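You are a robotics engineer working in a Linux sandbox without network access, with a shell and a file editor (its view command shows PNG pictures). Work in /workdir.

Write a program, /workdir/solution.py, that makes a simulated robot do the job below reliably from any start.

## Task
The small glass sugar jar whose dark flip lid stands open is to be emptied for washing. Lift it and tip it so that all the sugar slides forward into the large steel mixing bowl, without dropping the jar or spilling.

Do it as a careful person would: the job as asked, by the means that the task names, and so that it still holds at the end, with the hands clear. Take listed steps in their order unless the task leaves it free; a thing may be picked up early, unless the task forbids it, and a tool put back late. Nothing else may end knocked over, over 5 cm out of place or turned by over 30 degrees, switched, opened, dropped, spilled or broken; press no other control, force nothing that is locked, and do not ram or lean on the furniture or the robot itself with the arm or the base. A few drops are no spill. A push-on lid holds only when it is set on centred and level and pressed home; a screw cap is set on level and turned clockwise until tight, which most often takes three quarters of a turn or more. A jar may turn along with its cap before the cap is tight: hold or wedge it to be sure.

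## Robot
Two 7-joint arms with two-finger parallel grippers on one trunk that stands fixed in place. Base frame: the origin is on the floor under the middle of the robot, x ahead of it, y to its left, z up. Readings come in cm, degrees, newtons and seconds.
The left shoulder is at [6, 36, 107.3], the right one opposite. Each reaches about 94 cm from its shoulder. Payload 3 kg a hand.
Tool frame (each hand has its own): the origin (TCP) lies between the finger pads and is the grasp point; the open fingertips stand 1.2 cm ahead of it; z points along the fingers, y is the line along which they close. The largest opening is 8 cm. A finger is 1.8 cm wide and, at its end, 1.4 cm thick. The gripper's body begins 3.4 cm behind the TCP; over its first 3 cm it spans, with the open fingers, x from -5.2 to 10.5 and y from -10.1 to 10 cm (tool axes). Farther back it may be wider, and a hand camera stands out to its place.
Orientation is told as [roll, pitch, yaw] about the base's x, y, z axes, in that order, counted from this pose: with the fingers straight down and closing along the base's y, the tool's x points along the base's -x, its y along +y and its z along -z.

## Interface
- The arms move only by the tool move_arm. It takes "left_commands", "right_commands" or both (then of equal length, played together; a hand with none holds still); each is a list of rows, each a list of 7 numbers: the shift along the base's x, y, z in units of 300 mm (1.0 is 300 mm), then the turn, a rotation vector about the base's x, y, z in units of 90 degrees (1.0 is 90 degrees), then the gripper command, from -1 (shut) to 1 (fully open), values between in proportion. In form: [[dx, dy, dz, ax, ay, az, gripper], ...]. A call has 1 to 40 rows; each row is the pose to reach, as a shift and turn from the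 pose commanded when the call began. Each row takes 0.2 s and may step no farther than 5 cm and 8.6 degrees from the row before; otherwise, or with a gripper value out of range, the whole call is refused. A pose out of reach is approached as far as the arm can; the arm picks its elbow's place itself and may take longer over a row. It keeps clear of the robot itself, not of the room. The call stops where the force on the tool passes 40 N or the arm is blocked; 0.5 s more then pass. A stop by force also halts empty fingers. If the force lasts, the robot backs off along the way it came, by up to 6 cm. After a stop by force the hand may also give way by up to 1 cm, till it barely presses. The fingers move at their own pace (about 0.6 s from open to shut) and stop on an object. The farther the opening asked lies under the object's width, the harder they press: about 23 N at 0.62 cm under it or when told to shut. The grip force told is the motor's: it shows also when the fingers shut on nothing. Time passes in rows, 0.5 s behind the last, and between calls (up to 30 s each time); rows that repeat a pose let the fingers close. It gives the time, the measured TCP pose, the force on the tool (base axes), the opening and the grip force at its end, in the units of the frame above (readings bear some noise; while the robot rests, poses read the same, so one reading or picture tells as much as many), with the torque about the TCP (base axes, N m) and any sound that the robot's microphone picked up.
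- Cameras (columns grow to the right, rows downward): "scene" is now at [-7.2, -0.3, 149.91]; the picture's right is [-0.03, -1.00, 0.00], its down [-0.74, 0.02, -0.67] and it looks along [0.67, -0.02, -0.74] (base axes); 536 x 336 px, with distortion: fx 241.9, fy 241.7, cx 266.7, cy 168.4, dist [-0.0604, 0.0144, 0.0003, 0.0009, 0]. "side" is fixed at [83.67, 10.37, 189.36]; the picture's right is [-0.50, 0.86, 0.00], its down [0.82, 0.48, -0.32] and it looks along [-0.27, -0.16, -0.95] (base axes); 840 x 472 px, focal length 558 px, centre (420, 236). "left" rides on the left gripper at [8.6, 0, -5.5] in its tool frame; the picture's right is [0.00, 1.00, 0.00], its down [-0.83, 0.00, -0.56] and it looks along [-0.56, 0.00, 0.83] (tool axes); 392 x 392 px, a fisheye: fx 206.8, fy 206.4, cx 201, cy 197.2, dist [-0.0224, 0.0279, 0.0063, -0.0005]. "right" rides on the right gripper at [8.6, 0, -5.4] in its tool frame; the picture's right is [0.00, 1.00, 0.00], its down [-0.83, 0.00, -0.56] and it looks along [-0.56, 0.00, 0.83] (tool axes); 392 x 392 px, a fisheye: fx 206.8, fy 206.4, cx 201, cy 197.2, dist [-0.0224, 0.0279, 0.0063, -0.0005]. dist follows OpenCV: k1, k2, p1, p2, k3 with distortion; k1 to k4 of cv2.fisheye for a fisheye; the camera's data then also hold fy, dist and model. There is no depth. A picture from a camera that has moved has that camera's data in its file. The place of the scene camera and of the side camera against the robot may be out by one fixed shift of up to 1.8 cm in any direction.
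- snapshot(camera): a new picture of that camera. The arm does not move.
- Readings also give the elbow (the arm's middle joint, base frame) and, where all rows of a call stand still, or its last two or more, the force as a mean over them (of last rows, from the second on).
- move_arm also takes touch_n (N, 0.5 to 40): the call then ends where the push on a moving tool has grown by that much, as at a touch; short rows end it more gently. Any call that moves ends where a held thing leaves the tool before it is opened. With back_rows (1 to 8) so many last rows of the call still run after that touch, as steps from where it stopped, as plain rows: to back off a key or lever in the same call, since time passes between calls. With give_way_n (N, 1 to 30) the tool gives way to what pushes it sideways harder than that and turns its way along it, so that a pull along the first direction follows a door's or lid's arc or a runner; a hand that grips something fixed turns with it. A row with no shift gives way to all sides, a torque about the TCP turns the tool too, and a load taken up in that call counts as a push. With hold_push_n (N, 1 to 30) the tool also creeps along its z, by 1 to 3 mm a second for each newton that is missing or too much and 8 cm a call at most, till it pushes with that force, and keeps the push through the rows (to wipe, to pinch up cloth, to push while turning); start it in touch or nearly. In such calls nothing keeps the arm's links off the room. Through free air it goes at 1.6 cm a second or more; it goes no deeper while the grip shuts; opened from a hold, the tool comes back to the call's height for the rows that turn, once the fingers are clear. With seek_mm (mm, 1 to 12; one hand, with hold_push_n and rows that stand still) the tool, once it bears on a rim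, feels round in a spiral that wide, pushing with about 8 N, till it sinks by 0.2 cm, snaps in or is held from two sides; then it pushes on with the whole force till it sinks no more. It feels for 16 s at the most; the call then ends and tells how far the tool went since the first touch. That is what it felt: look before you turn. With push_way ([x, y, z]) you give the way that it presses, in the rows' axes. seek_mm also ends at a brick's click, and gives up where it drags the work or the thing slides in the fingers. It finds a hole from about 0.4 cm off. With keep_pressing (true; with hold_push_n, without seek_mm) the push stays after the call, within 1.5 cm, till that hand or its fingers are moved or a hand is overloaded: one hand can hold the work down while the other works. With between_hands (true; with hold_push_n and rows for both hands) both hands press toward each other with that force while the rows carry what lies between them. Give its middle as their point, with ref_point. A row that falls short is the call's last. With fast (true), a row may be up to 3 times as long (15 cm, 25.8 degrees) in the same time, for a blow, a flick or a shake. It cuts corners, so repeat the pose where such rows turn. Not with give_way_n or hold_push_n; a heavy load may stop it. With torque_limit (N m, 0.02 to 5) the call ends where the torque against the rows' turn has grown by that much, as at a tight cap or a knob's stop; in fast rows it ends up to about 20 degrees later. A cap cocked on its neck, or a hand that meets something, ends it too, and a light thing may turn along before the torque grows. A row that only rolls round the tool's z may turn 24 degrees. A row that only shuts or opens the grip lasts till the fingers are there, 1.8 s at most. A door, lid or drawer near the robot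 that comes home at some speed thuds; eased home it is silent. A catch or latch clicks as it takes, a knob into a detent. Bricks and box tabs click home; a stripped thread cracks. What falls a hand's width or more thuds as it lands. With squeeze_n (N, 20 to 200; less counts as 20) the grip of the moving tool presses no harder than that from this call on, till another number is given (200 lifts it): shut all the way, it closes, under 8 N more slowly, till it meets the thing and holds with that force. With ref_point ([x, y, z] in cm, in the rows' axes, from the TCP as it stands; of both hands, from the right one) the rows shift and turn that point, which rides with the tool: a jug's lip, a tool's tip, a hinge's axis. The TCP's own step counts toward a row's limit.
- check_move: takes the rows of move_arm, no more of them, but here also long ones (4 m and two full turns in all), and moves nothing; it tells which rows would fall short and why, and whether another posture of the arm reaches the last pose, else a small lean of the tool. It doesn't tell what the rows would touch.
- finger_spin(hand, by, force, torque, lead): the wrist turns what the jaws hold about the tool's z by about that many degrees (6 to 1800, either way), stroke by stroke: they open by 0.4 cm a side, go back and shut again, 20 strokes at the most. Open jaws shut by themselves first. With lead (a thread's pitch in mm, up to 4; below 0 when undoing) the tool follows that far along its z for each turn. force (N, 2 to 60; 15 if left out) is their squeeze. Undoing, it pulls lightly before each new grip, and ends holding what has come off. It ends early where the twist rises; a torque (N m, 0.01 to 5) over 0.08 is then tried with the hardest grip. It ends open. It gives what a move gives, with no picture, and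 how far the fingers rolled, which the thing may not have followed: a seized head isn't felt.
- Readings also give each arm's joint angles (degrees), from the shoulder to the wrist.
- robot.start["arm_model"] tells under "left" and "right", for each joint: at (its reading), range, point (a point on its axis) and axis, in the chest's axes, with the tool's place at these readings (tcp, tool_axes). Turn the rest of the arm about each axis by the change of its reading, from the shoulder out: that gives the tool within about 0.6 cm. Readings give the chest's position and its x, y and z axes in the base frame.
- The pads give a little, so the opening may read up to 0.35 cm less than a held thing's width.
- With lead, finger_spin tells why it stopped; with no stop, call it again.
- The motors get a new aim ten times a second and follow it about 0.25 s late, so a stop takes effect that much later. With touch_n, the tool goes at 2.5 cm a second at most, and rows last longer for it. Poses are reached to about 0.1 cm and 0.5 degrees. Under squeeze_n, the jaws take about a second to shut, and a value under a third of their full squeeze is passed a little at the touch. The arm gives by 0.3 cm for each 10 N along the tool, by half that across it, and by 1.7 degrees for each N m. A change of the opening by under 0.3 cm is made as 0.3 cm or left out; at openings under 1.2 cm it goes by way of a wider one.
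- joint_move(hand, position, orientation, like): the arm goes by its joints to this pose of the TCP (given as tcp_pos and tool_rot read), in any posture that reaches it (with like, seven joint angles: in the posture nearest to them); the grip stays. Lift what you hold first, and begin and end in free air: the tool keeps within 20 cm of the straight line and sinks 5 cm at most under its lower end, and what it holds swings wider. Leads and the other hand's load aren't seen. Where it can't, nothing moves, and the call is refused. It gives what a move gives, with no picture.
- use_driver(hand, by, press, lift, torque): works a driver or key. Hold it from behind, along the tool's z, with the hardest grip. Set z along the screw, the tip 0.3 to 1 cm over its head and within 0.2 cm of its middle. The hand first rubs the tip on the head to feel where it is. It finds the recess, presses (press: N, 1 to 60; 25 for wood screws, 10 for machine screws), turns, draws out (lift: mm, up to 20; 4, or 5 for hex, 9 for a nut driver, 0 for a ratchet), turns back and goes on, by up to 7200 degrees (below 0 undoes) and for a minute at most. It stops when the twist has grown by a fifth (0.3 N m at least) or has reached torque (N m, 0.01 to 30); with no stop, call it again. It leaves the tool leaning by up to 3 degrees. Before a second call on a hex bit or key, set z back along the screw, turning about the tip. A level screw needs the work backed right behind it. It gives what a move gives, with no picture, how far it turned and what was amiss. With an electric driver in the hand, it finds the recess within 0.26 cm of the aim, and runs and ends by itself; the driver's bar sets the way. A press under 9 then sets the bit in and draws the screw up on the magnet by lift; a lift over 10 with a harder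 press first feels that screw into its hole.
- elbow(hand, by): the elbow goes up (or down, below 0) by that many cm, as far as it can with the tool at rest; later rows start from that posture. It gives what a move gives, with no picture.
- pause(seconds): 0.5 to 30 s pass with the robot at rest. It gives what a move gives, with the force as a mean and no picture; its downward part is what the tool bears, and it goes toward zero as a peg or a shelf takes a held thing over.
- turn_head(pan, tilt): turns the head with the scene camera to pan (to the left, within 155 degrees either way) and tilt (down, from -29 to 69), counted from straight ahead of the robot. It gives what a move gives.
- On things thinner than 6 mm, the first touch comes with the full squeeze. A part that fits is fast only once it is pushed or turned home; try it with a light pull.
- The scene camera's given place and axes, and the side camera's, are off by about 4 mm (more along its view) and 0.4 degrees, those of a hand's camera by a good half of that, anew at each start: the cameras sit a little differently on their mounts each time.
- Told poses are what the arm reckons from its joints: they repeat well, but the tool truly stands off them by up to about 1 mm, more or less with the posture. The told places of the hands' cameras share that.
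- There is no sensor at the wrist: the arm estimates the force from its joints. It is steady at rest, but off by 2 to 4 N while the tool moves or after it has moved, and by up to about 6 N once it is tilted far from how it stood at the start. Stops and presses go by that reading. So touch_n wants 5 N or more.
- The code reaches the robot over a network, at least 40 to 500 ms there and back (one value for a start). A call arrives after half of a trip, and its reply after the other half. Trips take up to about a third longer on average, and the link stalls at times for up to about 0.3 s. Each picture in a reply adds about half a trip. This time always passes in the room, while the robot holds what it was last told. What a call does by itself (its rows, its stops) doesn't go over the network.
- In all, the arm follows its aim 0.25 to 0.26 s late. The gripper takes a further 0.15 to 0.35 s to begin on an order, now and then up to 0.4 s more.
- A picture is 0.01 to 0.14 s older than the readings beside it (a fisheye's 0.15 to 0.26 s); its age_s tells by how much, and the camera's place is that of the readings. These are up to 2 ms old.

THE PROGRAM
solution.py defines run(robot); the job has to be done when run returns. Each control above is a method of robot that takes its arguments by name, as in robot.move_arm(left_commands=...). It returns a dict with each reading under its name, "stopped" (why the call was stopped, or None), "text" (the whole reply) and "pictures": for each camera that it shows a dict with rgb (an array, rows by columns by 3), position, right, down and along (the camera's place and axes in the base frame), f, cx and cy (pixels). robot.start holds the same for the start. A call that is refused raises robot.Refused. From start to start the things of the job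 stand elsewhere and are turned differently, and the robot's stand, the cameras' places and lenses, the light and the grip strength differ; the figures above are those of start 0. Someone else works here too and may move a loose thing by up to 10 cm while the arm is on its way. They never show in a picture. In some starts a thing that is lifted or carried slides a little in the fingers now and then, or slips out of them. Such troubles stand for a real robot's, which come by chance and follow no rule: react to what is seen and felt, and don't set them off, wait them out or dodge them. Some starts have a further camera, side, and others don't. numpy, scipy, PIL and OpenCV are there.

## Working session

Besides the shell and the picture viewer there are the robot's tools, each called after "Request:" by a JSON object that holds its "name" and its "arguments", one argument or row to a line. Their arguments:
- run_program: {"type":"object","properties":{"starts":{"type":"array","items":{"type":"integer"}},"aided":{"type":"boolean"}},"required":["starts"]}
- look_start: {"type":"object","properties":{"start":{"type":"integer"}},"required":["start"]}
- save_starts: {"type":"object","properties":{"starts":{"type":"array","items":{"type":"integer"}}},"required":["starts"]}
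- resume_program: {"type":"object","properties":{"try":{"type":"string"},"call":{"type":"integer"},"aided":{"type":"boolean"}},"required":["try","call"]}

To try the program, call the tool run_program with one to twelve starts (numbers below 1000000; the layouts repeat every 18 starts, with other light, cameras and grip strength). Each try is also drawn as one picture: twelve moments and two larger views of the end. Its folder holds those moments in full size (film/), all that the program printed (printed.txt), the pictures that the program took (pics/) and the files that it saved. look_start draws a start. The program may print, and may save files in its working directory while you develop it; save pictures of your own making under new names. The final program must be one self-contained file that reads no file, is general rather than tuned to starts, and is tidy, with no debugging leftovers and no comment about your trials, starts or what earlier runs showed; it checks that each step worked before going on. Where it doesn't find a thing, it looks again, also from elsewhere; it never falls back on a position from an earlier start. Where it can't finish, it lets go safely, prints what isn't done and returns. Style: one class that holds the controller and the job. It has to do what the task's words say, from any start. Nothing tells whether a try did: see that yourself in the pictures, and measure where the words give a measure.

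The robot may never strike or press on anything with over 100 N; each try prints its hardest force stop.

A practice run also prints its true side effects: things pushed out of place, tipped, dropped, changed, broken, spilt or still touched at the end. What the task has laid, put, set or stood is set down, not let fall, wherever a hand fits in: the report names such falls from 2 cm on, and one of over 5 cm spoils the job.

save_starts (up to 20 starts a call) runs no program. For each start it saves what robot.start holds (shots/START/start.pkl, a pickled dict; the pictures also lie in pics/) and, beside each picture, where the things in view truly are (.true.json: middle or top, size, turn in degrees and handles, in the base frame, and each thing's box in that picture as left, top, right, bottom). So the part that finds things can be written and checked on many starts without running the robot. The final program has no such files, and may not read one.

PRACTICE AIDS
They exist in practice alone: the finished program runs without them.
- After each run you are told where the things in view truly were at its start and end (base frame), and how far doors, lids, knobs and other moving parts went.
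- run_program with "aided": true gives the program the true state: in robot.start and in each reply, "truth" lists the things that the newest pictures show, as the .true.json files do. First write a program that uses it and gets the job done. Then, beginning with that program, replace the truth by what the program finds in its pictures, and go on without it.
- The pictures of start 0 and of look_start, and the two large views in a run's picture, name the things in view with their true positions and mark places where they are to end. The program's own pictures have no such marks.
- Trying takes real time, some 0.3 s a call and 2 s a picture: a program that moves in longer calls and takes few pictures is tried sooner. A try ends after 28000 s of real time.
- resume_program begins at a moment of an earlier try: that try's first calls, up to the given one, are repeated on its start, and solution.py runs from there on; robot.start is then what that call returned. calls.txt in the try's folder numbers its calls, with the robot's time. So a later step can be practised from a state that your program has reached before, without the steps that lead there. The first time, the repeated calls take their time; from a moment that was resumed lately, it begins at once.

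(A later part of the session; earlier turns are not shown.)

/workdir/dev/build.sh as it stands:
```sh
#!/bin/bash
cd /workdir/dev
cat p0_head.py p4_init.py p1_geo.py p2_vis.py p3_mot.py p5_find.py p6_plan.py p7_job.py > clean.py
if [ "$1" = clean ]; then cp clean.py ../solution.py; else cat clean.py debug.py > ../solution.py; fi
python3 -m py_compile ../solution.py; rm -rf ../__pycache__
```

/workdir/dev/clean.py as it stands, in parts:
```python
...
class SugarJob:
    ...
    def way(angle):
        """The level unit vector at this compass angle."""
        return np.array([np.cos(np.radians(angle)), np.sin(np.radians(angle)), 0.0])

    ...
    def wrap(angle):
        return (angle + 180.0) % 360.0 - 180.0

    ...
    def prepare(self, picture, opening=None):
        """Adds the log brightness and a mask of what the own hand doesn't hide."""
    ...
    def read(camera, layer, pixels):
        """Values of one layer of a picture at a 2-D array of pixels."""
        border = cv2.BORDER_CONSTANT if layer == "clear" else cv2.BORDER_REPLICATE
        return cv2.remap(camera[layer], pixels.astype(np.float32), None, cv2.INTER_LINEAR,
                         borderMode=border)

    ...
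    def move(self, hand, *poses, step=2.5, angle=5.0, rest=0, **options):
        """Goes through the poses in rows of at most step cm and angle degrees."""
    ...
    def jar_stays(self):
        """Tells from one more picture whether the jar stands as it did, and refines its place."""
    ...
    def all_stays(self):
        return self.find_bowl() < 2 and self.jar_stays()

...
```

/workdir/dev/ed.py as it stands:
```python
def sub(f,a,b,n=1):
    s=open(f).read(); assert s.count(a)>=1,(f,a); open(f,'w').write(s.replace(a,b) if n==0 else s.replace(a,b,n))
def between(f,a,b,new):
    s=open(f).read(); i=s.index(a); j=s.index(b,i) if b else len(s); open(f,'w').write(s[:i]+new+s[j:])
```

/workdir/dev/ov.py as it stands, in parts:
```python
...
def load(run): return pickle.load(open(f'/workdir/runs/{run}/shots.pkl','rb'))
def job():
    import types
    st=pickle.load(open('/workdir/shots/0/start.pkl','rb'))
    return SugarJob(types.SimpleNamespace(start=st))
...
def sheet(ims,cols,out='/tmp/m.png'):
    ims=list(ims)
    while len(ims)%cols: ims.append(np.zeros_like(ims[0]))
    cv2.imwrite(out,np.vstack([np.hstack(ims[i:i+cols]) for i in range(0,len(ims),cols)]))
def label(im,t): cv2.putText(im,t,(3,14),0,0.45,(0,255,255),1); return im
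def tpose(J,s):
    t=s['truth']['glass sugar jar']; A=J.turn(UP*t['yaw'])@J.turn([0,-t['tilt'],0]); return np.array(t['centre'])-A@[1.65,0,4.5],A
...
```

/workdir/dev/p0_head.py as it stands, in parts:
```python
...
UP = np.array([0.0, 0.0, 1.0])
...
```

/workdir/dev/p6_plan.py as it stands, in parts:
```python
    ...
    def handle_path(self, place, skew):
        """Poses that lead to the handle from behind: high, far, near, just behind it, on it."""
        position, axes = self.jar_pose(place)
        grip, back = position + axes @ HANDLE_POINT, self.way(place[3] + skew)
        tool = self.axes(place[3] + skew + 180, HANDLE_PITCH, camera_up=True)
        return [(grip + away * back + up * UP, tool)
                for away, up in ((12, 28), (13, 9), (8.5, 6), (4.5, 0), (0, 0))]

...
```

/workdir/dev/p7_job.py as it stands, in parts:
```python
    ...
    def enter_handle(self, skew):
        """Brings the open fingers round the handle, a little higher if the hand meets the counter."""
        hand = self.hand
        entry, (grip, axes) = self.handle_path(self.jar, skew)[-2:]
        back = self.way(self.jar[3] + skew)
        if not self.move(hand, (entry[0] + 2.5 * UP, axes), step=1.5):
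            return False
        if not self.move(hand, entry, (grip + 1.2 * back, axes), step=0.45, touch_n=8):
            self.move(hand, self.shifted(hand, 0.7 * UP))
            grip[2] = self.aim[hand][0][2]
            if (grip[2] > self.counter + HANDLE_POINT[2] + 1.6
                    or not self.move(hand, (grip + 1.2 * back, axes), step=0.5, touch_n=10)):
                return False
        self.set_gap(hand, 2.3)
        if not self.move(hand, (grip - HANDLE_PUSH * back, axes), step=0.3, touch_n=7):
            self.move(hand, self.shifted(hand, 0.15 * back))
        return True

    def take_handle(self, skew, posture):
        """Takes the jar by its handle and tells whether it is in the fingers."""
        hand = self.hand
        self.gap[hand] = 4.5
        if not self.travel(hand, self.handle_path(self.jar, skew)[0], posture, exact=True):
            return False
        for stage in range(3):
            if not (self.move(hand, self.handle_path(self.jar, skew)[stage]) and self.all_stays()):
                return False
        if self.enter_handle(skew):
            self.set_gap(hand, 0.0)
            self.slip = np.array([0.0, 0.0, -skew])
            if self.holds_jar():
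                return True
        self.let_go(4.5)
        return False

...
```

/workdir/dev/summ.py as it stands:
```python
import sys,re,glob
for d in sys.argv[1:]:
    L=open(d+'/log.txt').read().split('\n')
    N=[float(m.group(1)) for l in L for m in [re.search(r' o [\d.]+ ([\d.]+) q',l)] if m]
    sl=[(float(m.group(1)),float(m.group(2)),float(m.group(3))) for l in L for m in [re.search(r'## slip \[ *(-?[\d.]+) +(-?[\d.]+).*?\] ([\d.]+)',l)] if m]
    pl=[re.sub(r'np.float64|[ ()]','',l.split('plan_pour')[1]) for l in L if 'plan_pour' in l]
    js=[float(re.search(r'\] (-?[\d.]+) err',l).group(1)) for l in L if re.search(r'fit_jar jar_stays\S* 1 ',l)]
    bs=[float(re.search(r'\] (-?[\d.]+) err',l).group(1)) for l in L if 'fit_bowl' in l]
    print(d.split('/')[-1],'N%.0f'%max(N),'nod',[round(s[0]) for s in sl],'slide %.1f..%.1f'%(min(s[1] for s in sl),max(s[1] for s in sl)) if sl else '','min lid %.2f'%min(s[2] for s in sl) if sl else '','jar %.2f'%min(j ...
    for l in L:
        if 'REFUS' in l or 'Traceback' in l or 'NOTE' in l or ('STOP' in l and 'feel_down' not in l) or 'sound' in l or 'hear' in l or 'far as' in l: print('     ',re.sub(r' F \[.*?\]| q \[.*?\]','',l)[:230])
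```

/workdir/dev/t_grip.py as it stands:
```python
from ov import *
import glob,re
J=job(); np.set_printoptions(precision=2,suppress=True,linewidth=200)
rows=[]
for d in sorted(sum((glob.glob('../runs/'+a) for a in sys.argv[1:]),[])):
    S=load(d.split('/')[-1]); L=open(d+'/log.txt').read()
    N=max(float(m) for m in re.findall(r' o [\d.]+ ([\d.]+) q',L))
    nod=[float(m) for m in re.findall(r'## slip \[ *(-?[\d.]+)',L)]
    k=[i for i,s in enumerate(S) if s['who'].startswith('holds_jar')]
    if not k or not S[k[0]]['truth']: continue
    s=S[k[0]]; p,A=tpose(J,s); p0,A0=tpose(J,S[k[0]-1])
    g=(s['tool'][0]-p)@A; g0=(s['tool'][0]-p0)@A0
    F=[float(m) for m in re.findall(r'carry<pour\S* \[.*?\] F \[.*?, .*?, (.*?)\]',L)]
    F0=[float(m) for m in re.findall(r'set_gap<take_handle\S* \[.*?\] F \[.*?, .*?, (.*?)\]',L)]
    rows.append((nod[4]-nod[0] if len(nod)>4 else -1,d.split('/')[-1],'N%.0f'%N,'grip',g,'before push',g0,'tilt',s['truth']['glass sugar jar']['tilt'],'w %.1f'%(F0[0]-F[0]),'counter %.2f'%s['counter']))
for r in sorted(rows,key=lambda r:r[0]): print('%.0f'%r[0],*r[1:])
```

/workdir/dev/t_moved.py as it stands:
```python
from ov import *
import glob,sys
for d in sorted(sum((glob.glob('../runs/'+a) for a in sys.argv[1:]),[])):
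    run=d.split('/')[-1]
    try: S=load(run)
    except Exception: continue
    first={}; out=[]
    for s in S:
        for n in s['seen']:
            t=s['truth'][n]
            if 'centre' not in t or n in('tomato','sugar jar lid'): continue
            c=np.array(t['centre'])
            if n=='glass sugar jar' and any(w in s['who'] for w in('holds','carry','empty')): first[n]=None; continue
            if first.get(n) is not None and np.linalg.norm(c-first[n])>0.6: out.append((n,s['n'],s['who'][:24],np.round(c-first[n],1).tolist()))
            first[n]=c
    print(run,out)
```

Request:
{"name": "run_program", "arguments": {
  "starts": [500003,731004,999001,120008,7013,64017],
  "aided": true
}}

```text
start 500003: the program ran to its end; ended at 103 s after 63 calls; force stops 0; side effects: none; picture: runs/016_start500003/film.png
truly, at the start (base frame, cm): glass sugar jar middle [82.9, -23.1, 84.5], turned -146.0 degrees; steel mixing bowl middle [75.2, 7.5, 86.2], turned -91.0 degrees
truly, at the end (base frame, cm): glass sugar jar middle [82.6, -23.6, 84.5], turned -147.0 degrees; steel mixing bowl middle [75.2, 7.5, 86.2], turned -91.0 degrees; sugar jar lid middle [79.7, -25.5, 92.9], turned to 84.5 degrees (shut 0.0, open 85.0); induction plate heat dial middle [96.4, -36.0, 83.7], turned to 210.0 degrees (shut 210.0, open 0.0); garlic bulb middle [93.5, -8.5, 82.6], turned -70.0 degrees; tomato middle [95.2, -1.2, 82.6]; wok middle [116.7, -32.8, 93.1], turned -82.0 degrees; ginger root middle [93.5, -53.0, 81.1], turned -10.0 degrees; induction plate middle [114.0, -28.0, 83.2], turned -90.0 degrees; tomato middle [95.6, 8.7, 82.6]; measuring jug middle [110.5, 0.5, 87.2], turned 110.0 degrees
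truly, parts that move: sugar jar lid turns from 0 (shut) to 85 (open) degrees: 85 at the start, 84.4 to 85 on the way, 84.5 at the end; induction plate heat dial turns from 210 (shut) to 0 (open) degrees: 210 at the start, 210 to 210 on the way, 210 at the end; dial turns from 0 (shut) to 355 (open) degrees: 0 at the start, 0 to 0 on the way, 0 at the end; left pan cupboard door turns from 0 (shut) to 108 (open) degrees: 0 at the start, 0 to 0 on the way, 0 at the end; kitchen scale tare button slides from 0 (shut) to 2 (open) mm: -0 at the start, -0 to -0 on the way, -0 at the end; top drawer slides from 0 (shut) to 475 (open) mm: 0 at the start, 0 to 0 on the way, 0 at the end
Done: the sugar is in the bowl and the empty jar stands on the counter.

start 731004: the program ran to its end; ended at 117 s after 65 calls; force stops 0; side effects: none; picture: runs/016_start731004/film.png
truly, at the start (base frame, cm): glass sugar jar middle [76.9, -20.4, 84.5], turned -117.0 degrees; steel mixing bowl middle [80.7, 18.7, 86.2], turned 90.0 degrees; sugar jar lid middle [75.2, -23.6, 92.9], turned to 85.0 degrees (shut 0.0, open 85.0)
truly, at the end (base frame, cm): glass sugar jar middle [76.5, -20.6, 84.5], turned -116.0 degrees; steel mixing bowl middle [80.7, 18.7, 86.2], turned 90.0 degrees; sugar jar lid middle [74.9, -23.9, 92.9], turned to 84.5 degrees (shut 0.0, open 85.0); garlic bulb middle [98.5, -8.5, 82.6], turned -70.0 degrees; induction plate heat dial middle [101.4, -36.0, 83.7], turned to 210.0 degrees (shut 210.0, open 0.0); tomato middle [100.2, -1.2, 82.6]
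truly, parts that move: sugar jar lid turns from 0 (shut) to 85 (open) degrees: 85 at the start, 84.4 to 85 on the way, 84.5 at the end; induction plate heat dial turns from 210 (shut) to 0 (open) degrees: 210 at the start, 210 to 210 on the way, 210 at the end; dial turns from 0 (shut) to 355 (open) degrees: 0 at the start, 0 to 0 on the way, 0 at the end; left pan cupboard door turns from 0 (shut) to 108 (open) degrees: 0 at the start, 0 to 0 on the way, 0 at the end; top drawer slides from 0 (shut) to 475 (open) mm: 0 at the start, 0 to 0 on the way, 0 at the end; kitchen scale tare button slides from 0 (shut) to 2 (open) mm: -0 at the start, -0 to -0 on the way, -0 at the end
Done: the sugar is in the bowl and the empty jar stands on the counter.

start 999001: the program ran to its end; ended at 117 s after 63 calls; force stops 0; side effects: none; picture: runs/016_start999001/film.png
truly, at the start (base frame, cm): glass sugar jar middle [82.7, -21.6, 84.5], turned -133.0 degrees; steel mixing bowl middle [68.9, 12.0, 86.2], turned 87.0 degrees; sugar jar lid middle [80.2, -24.3, 92.9], turned to 85.0 degrees (shut 0.0, open 85.0)
truly, at the end (base frame, cm): glass sugar jar middle [82.1, -22.1, 84.5], turned -133.0 degrees; steel mixing bowl middle [68.9, 12.0, 86.2], turned 87.0 degrees; sugar jar lid middle [79.7, -24.7, 92.9], turned to 84.4 degrees (shut 0.0, open 85.0); garlic bulb middle [88.5, -8.5, 82.6], turned -70.0 degrees; induction plate heat dial middle [91.4, -36.0, 83.7], turned to 210.0 degrees (shut 210.0, open 0.0); tomato middle [90.2, -1.2, 82.6]; wok middle [111.7, -32.8, 93.1], turned -82.0 degrees; induction plate middle [109.0, -28.0, 83.2], turned -90.0 degrees; measuring jug middle [105.5, 0.5, 87.2], turned 110.0 degrees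; tomato middle [90.6, 8.7, 82.6]; ginger root middle [88.5, -53.0, 81.1], turned -10.0 degrees
truly, parts that move: sugar jar lid turns from 0 (shut) to 85 (open) degrees: 85 at the start, 84.4 to 85 on the way, 84.4 at the end; induction plate heat dial turns from 210 (shut) to 0 (open) degrees: 210 at the start, 210 to 210 on the way, 210 at the end; dial turns from 0 (shut) to 355 (open) degrees: 0 at the start, 0 to 0 on the way, 0 at the end; pepper mill's head turns from 0 (shut) to 360 (open) degrees: 0 at the start, 0 to 0 on the way, 0 at the end; kitchen scale tare button slides from 0 (shut) to 2 (open) mm: -0 at the start, -0 to -0 on the way, -0 at the end; top drawer slides from 0 (shut) to 475 (open) mm: 0 at the start, 0 to 0 on the way, 0 at the end
Done: the sugar is in the bowl and the empty jar stands on the counter.

start 120008: the program ran to its end; ended at 146 s after 86 calls; force stops 0; side effects: none; picture: runs/016_start120008/film.png
truly, at the start (base frame, cm): glass sugar jar middle [72.4, -27.0, 84.5], turned -4.0 degrees; steel mixing bowl middle [77.0, 13.0, 86.2], turned -90.0 degrees; sugar jar lid middle [76.0, -27.3, 92.9], turned to 85.0 degrees (shut 0.0, open 85.0)
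truly, at the end (base frame, cm): glass sugar jar middle [70.4, -29.5, 84.5], turned -131.0 degrees; steel mixing bowl middle [77.0, 13.0, 86.2], turned -90.0 degrees; sugar jar lid middle [68.1, -32.2, 92.9], turned to 84.4 degrees (shut 0.0, open 85.0); induction plate heat dial middle [96.4, -36.0, 83.7], turned to 210.0 degrees (shut 210.0, open 0.0); garlic bulb middle [93.5, -8.5, 82.6], turned -70.0 degrees; ginger root middle [93.5, -53.0, 81.1], turned -10.0 degrees; tomato middle [95.6, 8.7, 82.6]
truly, parts that move: sugar jar lid turns from 0 (shut) to 85 (open) degrees: 85 at the start, 84.3 to 85 on the way, 84.4 at the end; induction plate heat dial turns from 210 (shut) to 0 (open) degrees: 210 at the start, 210 to 210 on the way, 210 at the end; dial turns from 0 (shut) to 355 (open) degrees: 0 at the start, 0 to 0 on the way, 0 at the end; left pan cupboard door turns from 0 (shut) to 108 (open) degrees: 0 at the start, 0 to 0 on the way, 0 at the end; top drawer slides from 0 (shut) to 475 (open) mm: 0 at the start, 0 to 0 on the way, 0 at the end; kitchen scale tare button slides from 0 (shut) to 2 (open) mm: -0 at the start, -0 to -0 on the way, -0 at the end
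Done: the sugar is in the bowl and the empty jar stands on the counter.

start 7013: the program ran to its end; ended at 113 s after 64 calls; force stops 0; side effects: none; picture: runs/016_start7013/film.png
truly, at the start (base frame, cm): glass sugar jar middle [72.2, -8.5, 84.5], turned -116.0 degrees; steel mixing bowl middle [73.4, 14.4, 86.2], turned -5.0 degrees; sugar jar lid middle [70.6, -11.7, 92.9], turned to 85.0 degrees (shut 0.0, open 85.0)
truly, at the end (base frame, cm): glass sugar jar middle [72.0, -8.7, 84.5], turned -114.0 degrees; steel mixing bowl middle [73.4, 14.4, 86.2], turned -5.0 degrees; sugar jar lid middle [70.6, -12.0, 92.9], turned to 84.4 degrees (shut 0.0, open 85.0); garlic bulb middle [93.5, -3.5, 82.6], turned -70.0 degrees; tomato middle [95.2, 3.8, 82.6]; induction plate heat dial middle [96.4, -31.0, 83.7], turned to 210.0 degrees (shut 210.0, open 0.0); tomato middle [95.6, 13.7, 82.6]
truly, parts that move: sugar jar lid turns from 0 (shut) to 85 (open) degrees: 85 at the start, 84.4 to 85 on the way, 84.4 at the end; induction plate heat dial turns from 210 (shut) to 0 (open) degrees: 210 at the start, 210 to 210 on the way, 210 at the end; dial turns from 0 (shut) to 355 (open) degrees: 0 at the start, 0 to 0 on the way, 0 at the end; top drawer slides from 0 (shut) to 475 (open) mm: 0 at the start, 0 to 0 on the way, 0 at the end; left pan cupboard door turns from 0 (shut) to 108 (open) degrees: 0 at the start, 0 to 0 on the way, 0 at the end; kitchen scale tare button slides from 0 (shut) to 2 (open) mm: -0 at the start, -0 to -0 on the way, -0 at the end
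Done: the sugar is in the bowl and the empty jar stands on the counter.

start 64017: the program ran to its end; ended at 104 s after 65 calls; force stops 0; side effects: none; picture: runs/016_start64017/film.png
truly, at the start (base frame, cm): glass sugar jar middle [78.1, -22.5, 84.5], turned -113.0 degrees; steel mixing bowl middle [77.0, 13.0, 86.2], turned -90.0 degrees; sugar jar lid middle [76.6, -25.8, 92.9], turned to 85.0 degrees (shut 0.0, open 85.0)
truly, at the end (base frame, cm): glass sugar jar middle [78.0, -22.9, 84.5], turned -113.0 degrees; steel mixing bowl middle [77.0, 13.0, 86.2], turned -90.0 degrees; sugar jar lid middle [76.6, -26.2, 92.9], turned to 84.5 degrees (shut 0.0, open 85.0); garlic bulb middle [93.5, -8.5, 82.6], turned -70.0 degrees; induction plate heat dial middle [96.4, -36.0, 83.7], turned to 210.0 degrees (shut 210.0, open 0.0); tomato middle [95.2, -1.2, 82.6]; tomato middle [95.6, 8.7, 82.6]
truly, parts that move: sugar jar lid turns from 0 (shut) to 85 (open) degrees: 85 at the start, 84.4 to 85 on the way, 84.5 at the end; kitchen scale tare button slides from 0 (shut) to 2 (open) mm: -0 at the start, -0 to -0 on the way, -0 at the end; induction plate heat dial turns from 210 (shut) to 0 (open) degrees: 210 at the start, 210 to 210 on the way, 210 at the end; dial turns from 0 (shut) to 355 (open) degrees: 0 at the start, 0 to 0 on the way, 0 at the end; pepper mill's head turns from 0 (shut) to 360 (open) degrees: 0 at the start, 0 to 0 on the way, 0 at the end; left pan cupboard door turns from 0 (shut) to 108 (open) degrees: 0 at the start, 0 to 0 on the way, 0 at the end; top drawer slides from 0 (shut) to 475 (open) mm: 0 at the start, 0 to 0 on the way, 0 at the end
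Done: the sugar is in the bowl and the empty jar stands on the counter.
```

```bash
cd /workdir/dev; python3 summ.py ../runs/016_* | cut -c1-170; grep -h "close_look" ../runs/016_*/log.txt; python3 t_grip.py '016*'; python3 t_moved.py '016*'; python3 - <<'E'
from ov import *
import glob
J=job(); ims=[]
for d in sorted(glob.glob('../runs/016*')):
    S=load(d.split('/')[-1]); s=[s for s in S if s['who'].startswith('close_look')][0]
    im=np.ascontiguousarray(s['cam']['rgb'][...,::-1]); ims.append(label(im,d[8:]))
sheet(ims,3)
E
```

```text
016_start120008 N36 nod [-4, -4, -4, -3, -3, -3, -4, -3, -3] slide 0.0..0.1 min lid 0.91 jar 0.69 bowl 0.47 pour ['25.0,3'] turns 1
016_start500003 N30 nod [0, 4, 7, 9, 10, 10, 11, 10, 10] slide -0.4..-0.1 min lid 0.84 jar 0.64 bowl 0.53 pour ['15.0,3'] turns 0
016_start64017 N31 nod [1, 2, 7, 13, 14, 14, 13, 14, 13] slide -0.3..-0.1 min lid 0.88 jar 0.59 bowl 0.57 pour ['25.0,3'] turns 0
      27 37.3 move_ r enter_handle<take_handle<take_handle [ 77.  -25.6  84.6] o 2.31 0.0 STOP stopped in row 7 (right hand): the force on the tool changed by as much as 
016_start7013 N26 nod [-4, -4, 0, 3, 4, 4, 4, 4, 3] slide -0.5..-0.2 min lid 0.80 jar 0.53 bowl 0.50 pour ['25.0,3'] turns 0
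016_start731004 N27 nod [0, 13, 13, 13, 14, 14, 14, 14, 14] slide -0.6..-0.3 min lid 0.93 jar 0.64 bowl 0.51 pour ['35.0,3'] turns 0
016_start999001 N23 nod [-4, -2, 2, 4, 4, 5, 5, 4, 4] slide -0.1..0.3 min lid 0.82 jar 0.62 bowl 0.46 pour ['15.0,3'] turns 0
   fit_jar close_look<enter_handle<take_handle<take_han 1 [  71.6  -28.4   80.3 -131. ] 0.70 err(r,s,z,yaw) [ 0.4  0.1  0.3 -1. ]
   fit_jar close_look<enter_handle<take_handle<take_han 1 [  84.7  -21.9   80.2 -147. ] 0.61 err(r,s,z,yaw) [-0.5  0.   0.2 -1. ]
   fit_jar close_look<enter_handle<take_handle<take_han 1 [  79.  -21.   80. -115.] 0.73 err(r,s,z,yaw) [-0.1  0.2 -0.  -2. ]
   fit_jar close_look<enter_handle<take_handle<take_han 1 [  72.8   -7.    80.2 -114. ] 0.64 err(r,s,z,yaw) [-0.  -0.1  0.2  2. ]
   fit_jar close_look<enter_handle<take_handle<take_han 1 [  77.7  -18.6   80.2 -116. ] 0.72 err(r,s,z,yaw) [-0.4 -0.1  0.2  1. ]
   fit_jar close_look<enter_handle<take_handle<take_han 1 [  83.5  -20.7   80.5 -133. ] 0.65 err(r,s,z,yaw) [ 0.4 -0.   0.5  0. ]
1 016_start120008 N36 grip [5.35 0.05 5.01] before push [ 4.92 -0.12  5.01] tilt 0 w 3.7 counter 80.30
8 016_start7013 N26 grip [5.39 0.03 4.92] before push [4.98 0.08 4.92] tilt 0 w 4.8 counter 80.15
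8 016_start999001 N23 grip [5.31 0.05 5.18] before push [ 5.24 -0.02  5.18] tilt 0 w 4.1 counter 80.48
10 016_start500003 N30 grip [5.29 0.   4.99] before push [4.96 0.23 4.99] tilt 0 w 5.8 counter 80.24
13 016_start64017 N31 grip [5.61 0.02 4.62] before push [5.03 0.1  4.62] tilt 0 w 4.2 counter 79.95
14 016_start731004 N27 grip [5.34 0.03 4.91] before push [ 4.94 -0.22  4.91] tilt 0 w 7.0 counter 80.16
016_start120008 []
016_start500003 []
016_start64017 []
016_start7013 []
016_start731004 []
016_start999001 []
```

View /tmp/m.png

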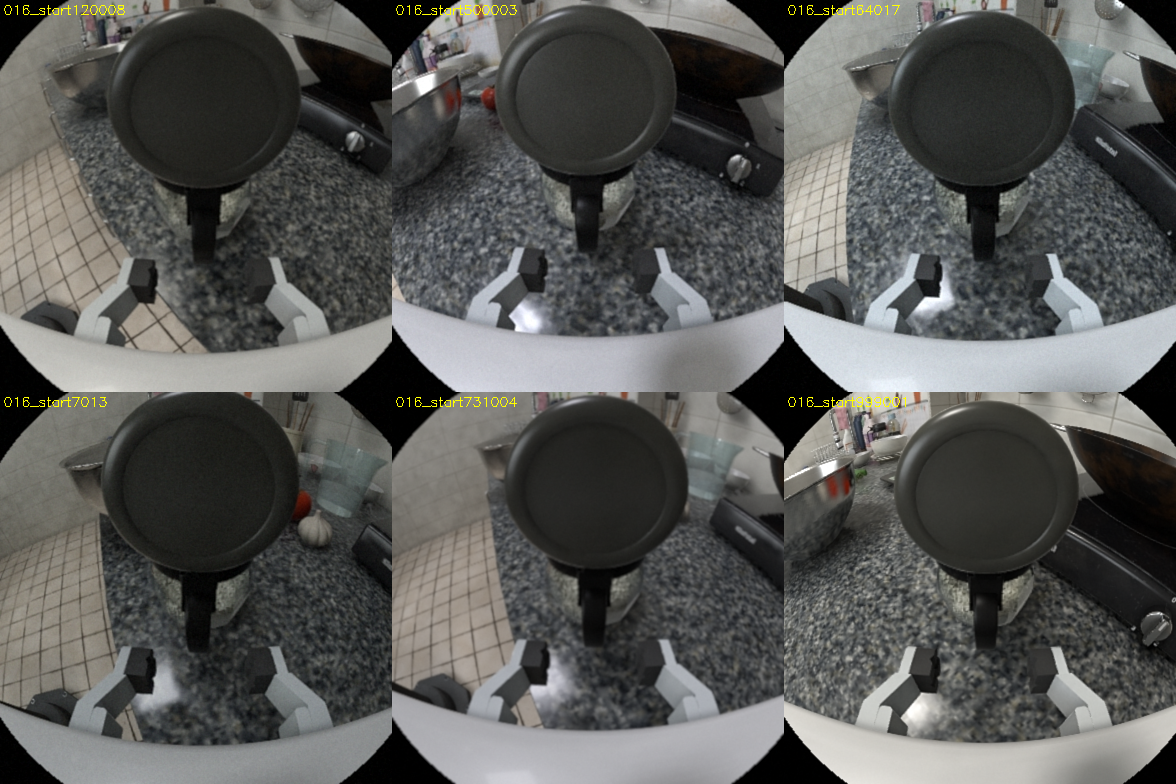

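```bash
cd /workdir/dev; python3 - <<'E'
from ed import *
sub('p6_plan.py','''"""Poses that lead to the handle from behind: high, far, near, just behind it, on it."""''','''"""Poses that lead to the handle from behind: four to look from, one level with it, one on it."""''')
sub('p6_plan.py','((12, 28), (13, 9), (8.5, 6), (4.5, 0), (0, 0))','((12, 28), (13, 9), (8.5, 6), (4.5, 2.5), (4.5, 0), (0, 0))')
sub('p7_job.py','''        if not self.move(hand, (entry[0] + 2.5 * UP, axes), step=1.5):
            return False
''','')
sub('p7_job.py','''        for stage in range(3):
            if not (self.move(hand, self.handle_path(self.jar, skew)[stage]) and self.all_stays()):''','''        for stage, step in enumerate((2.5, 2.5, 2.0, 1.5)):
            if not (self.move(hand, self.handle_path(self.jar, skew)[stage], step=step) and self.all_stays()):''')
E
./build.sh; python3 - <<'E'
from ov import *
import glob
J=job(); np.set_printoptions(precision=2,suppress=True)
for d in sorted(glob.glob('../runs/016*')):
    S=load(d.split('/')[-1]); k=[i for i,s in enumerate(S) if s['who'].startswith('close_look')][0]; s=S[k]
    top=[t for t in S[:k] if 'inspect_jar' in t['who'] and t['name']=='right'][-1]
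    J.jar=s['jar'].copy(); J.counter=s['counter']; J.heights={'a':J.counter,'b':J.counter}; J.jar_view=J.prepare(top['cam'],top['opening'])
    J.look=lambda n: J.prepare(s['cam'],s['opening'])
    p,A=tpose(J,s); e0=(J.jar[:3]-p)@A
    print(J.jar_stays(),e0,(J.jar[:3]-p)@A,'yaw',J.wrap(J.jar[3]-s['truth']['glass sugar jar']['yaw']),end=' false: ')
    r=[]
    for a in range(0,360,45):
      for dist in (3,6):
        J.jar=s['jar']+np.r_[dist*J.way(a),0]; r.append(J.jar_stays())
    print(sum(r))
E
```

```text
True [ 0.14 -0.02  0.3 ] [0.2  0.07 0.22] yaw -1.0 false: 0
True [0.31 0.33 0.24] [0.48 0.46 0.41] yaw -3.0 false: 0
True [ 0.07  0.3  -0.05] [0.07 0.38 0.04] yaw -2.0 false: 0
True [ 0.22 -0.11  0.15] [ 0.32 -0.09  0.25] yaw 1.0 false: 0
True [ 0.27 -0.27  0.16] [ 0.32 -0.31  0.34] yaw 1.0 false: 0
True [ 0.54 -0.03  0.48] [ 0.54 -0.03  0.52] yaw 0.0 false: 0
```

```bash
cd /workdir/dev; ./build.sh clean; python3 -m pyflakes clean.py 2>&1 | head; awk 'length>100{print FILENAME":"FNR": "length}' p*.py; python3 - <<'E'
import re
s=open('clean.py').read()
for n in set(re.findall(r'\b[A-Z][A-Z_]{2,}\b',s)):
    if len(re.findall(r'\b'+n+r'\b',s))<2: print('once',n)
for n in re.findall(r'def (\w+)',s):
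    if len(re.findall(r'\b'+n+r'\b',s))<2: print('unused',n)
print(len(s.split('\n')))
E
grep -n "^$" -A1 clean.py | grep -c . ; cat -s clean.py | diff - clean.py
```

```text
python3.13: No module named pyflakes
p2_vis.py:112: 103
p2_vis.py:126: 106
p2_vis.py:130: 107
p2_vis.py:141: 104
p2_vis.py:168: 104
p2_vis.py:215: 109
p2_vis.py:227: 102
p2_vis.py:229: 104
p2_vis.py:273: 102
p3_mot.py:29: 101
p3_mot.py:56: 106
p3_mot.py:58: 113
p3_mot.py:133: 101
p3_mot.py:141: 111
p5_find.py:19: 104
p5_find.py:89: 107
p5_find.py:124: 104
p6_plan.py:9: 107
p6_plan.py:25: 105
p6_plan.py:40: 107
p6_plan.py:49: 101
p6_plan.py:53: 110
p6_plan.py:54: 108
p6_plan.py:72: 105
p6_plan.py:79: 103
p6_plan.py:110: 101
p7_job.py:42: 106
p7_job.py:56: 102
p7_job.py:78: 110
p7_job.py:101: 102
p7_job.py:153: 105
p7_job.py:163: 103
once MORPH_CLOSE
once INTER_LINEAR
once BORDER_CONSTANT
once MORPH_OPEN
once INTER_CUBIC
unused __init__
1049
353
44a45
> 
843a845
> 
1042a1045
> 
```

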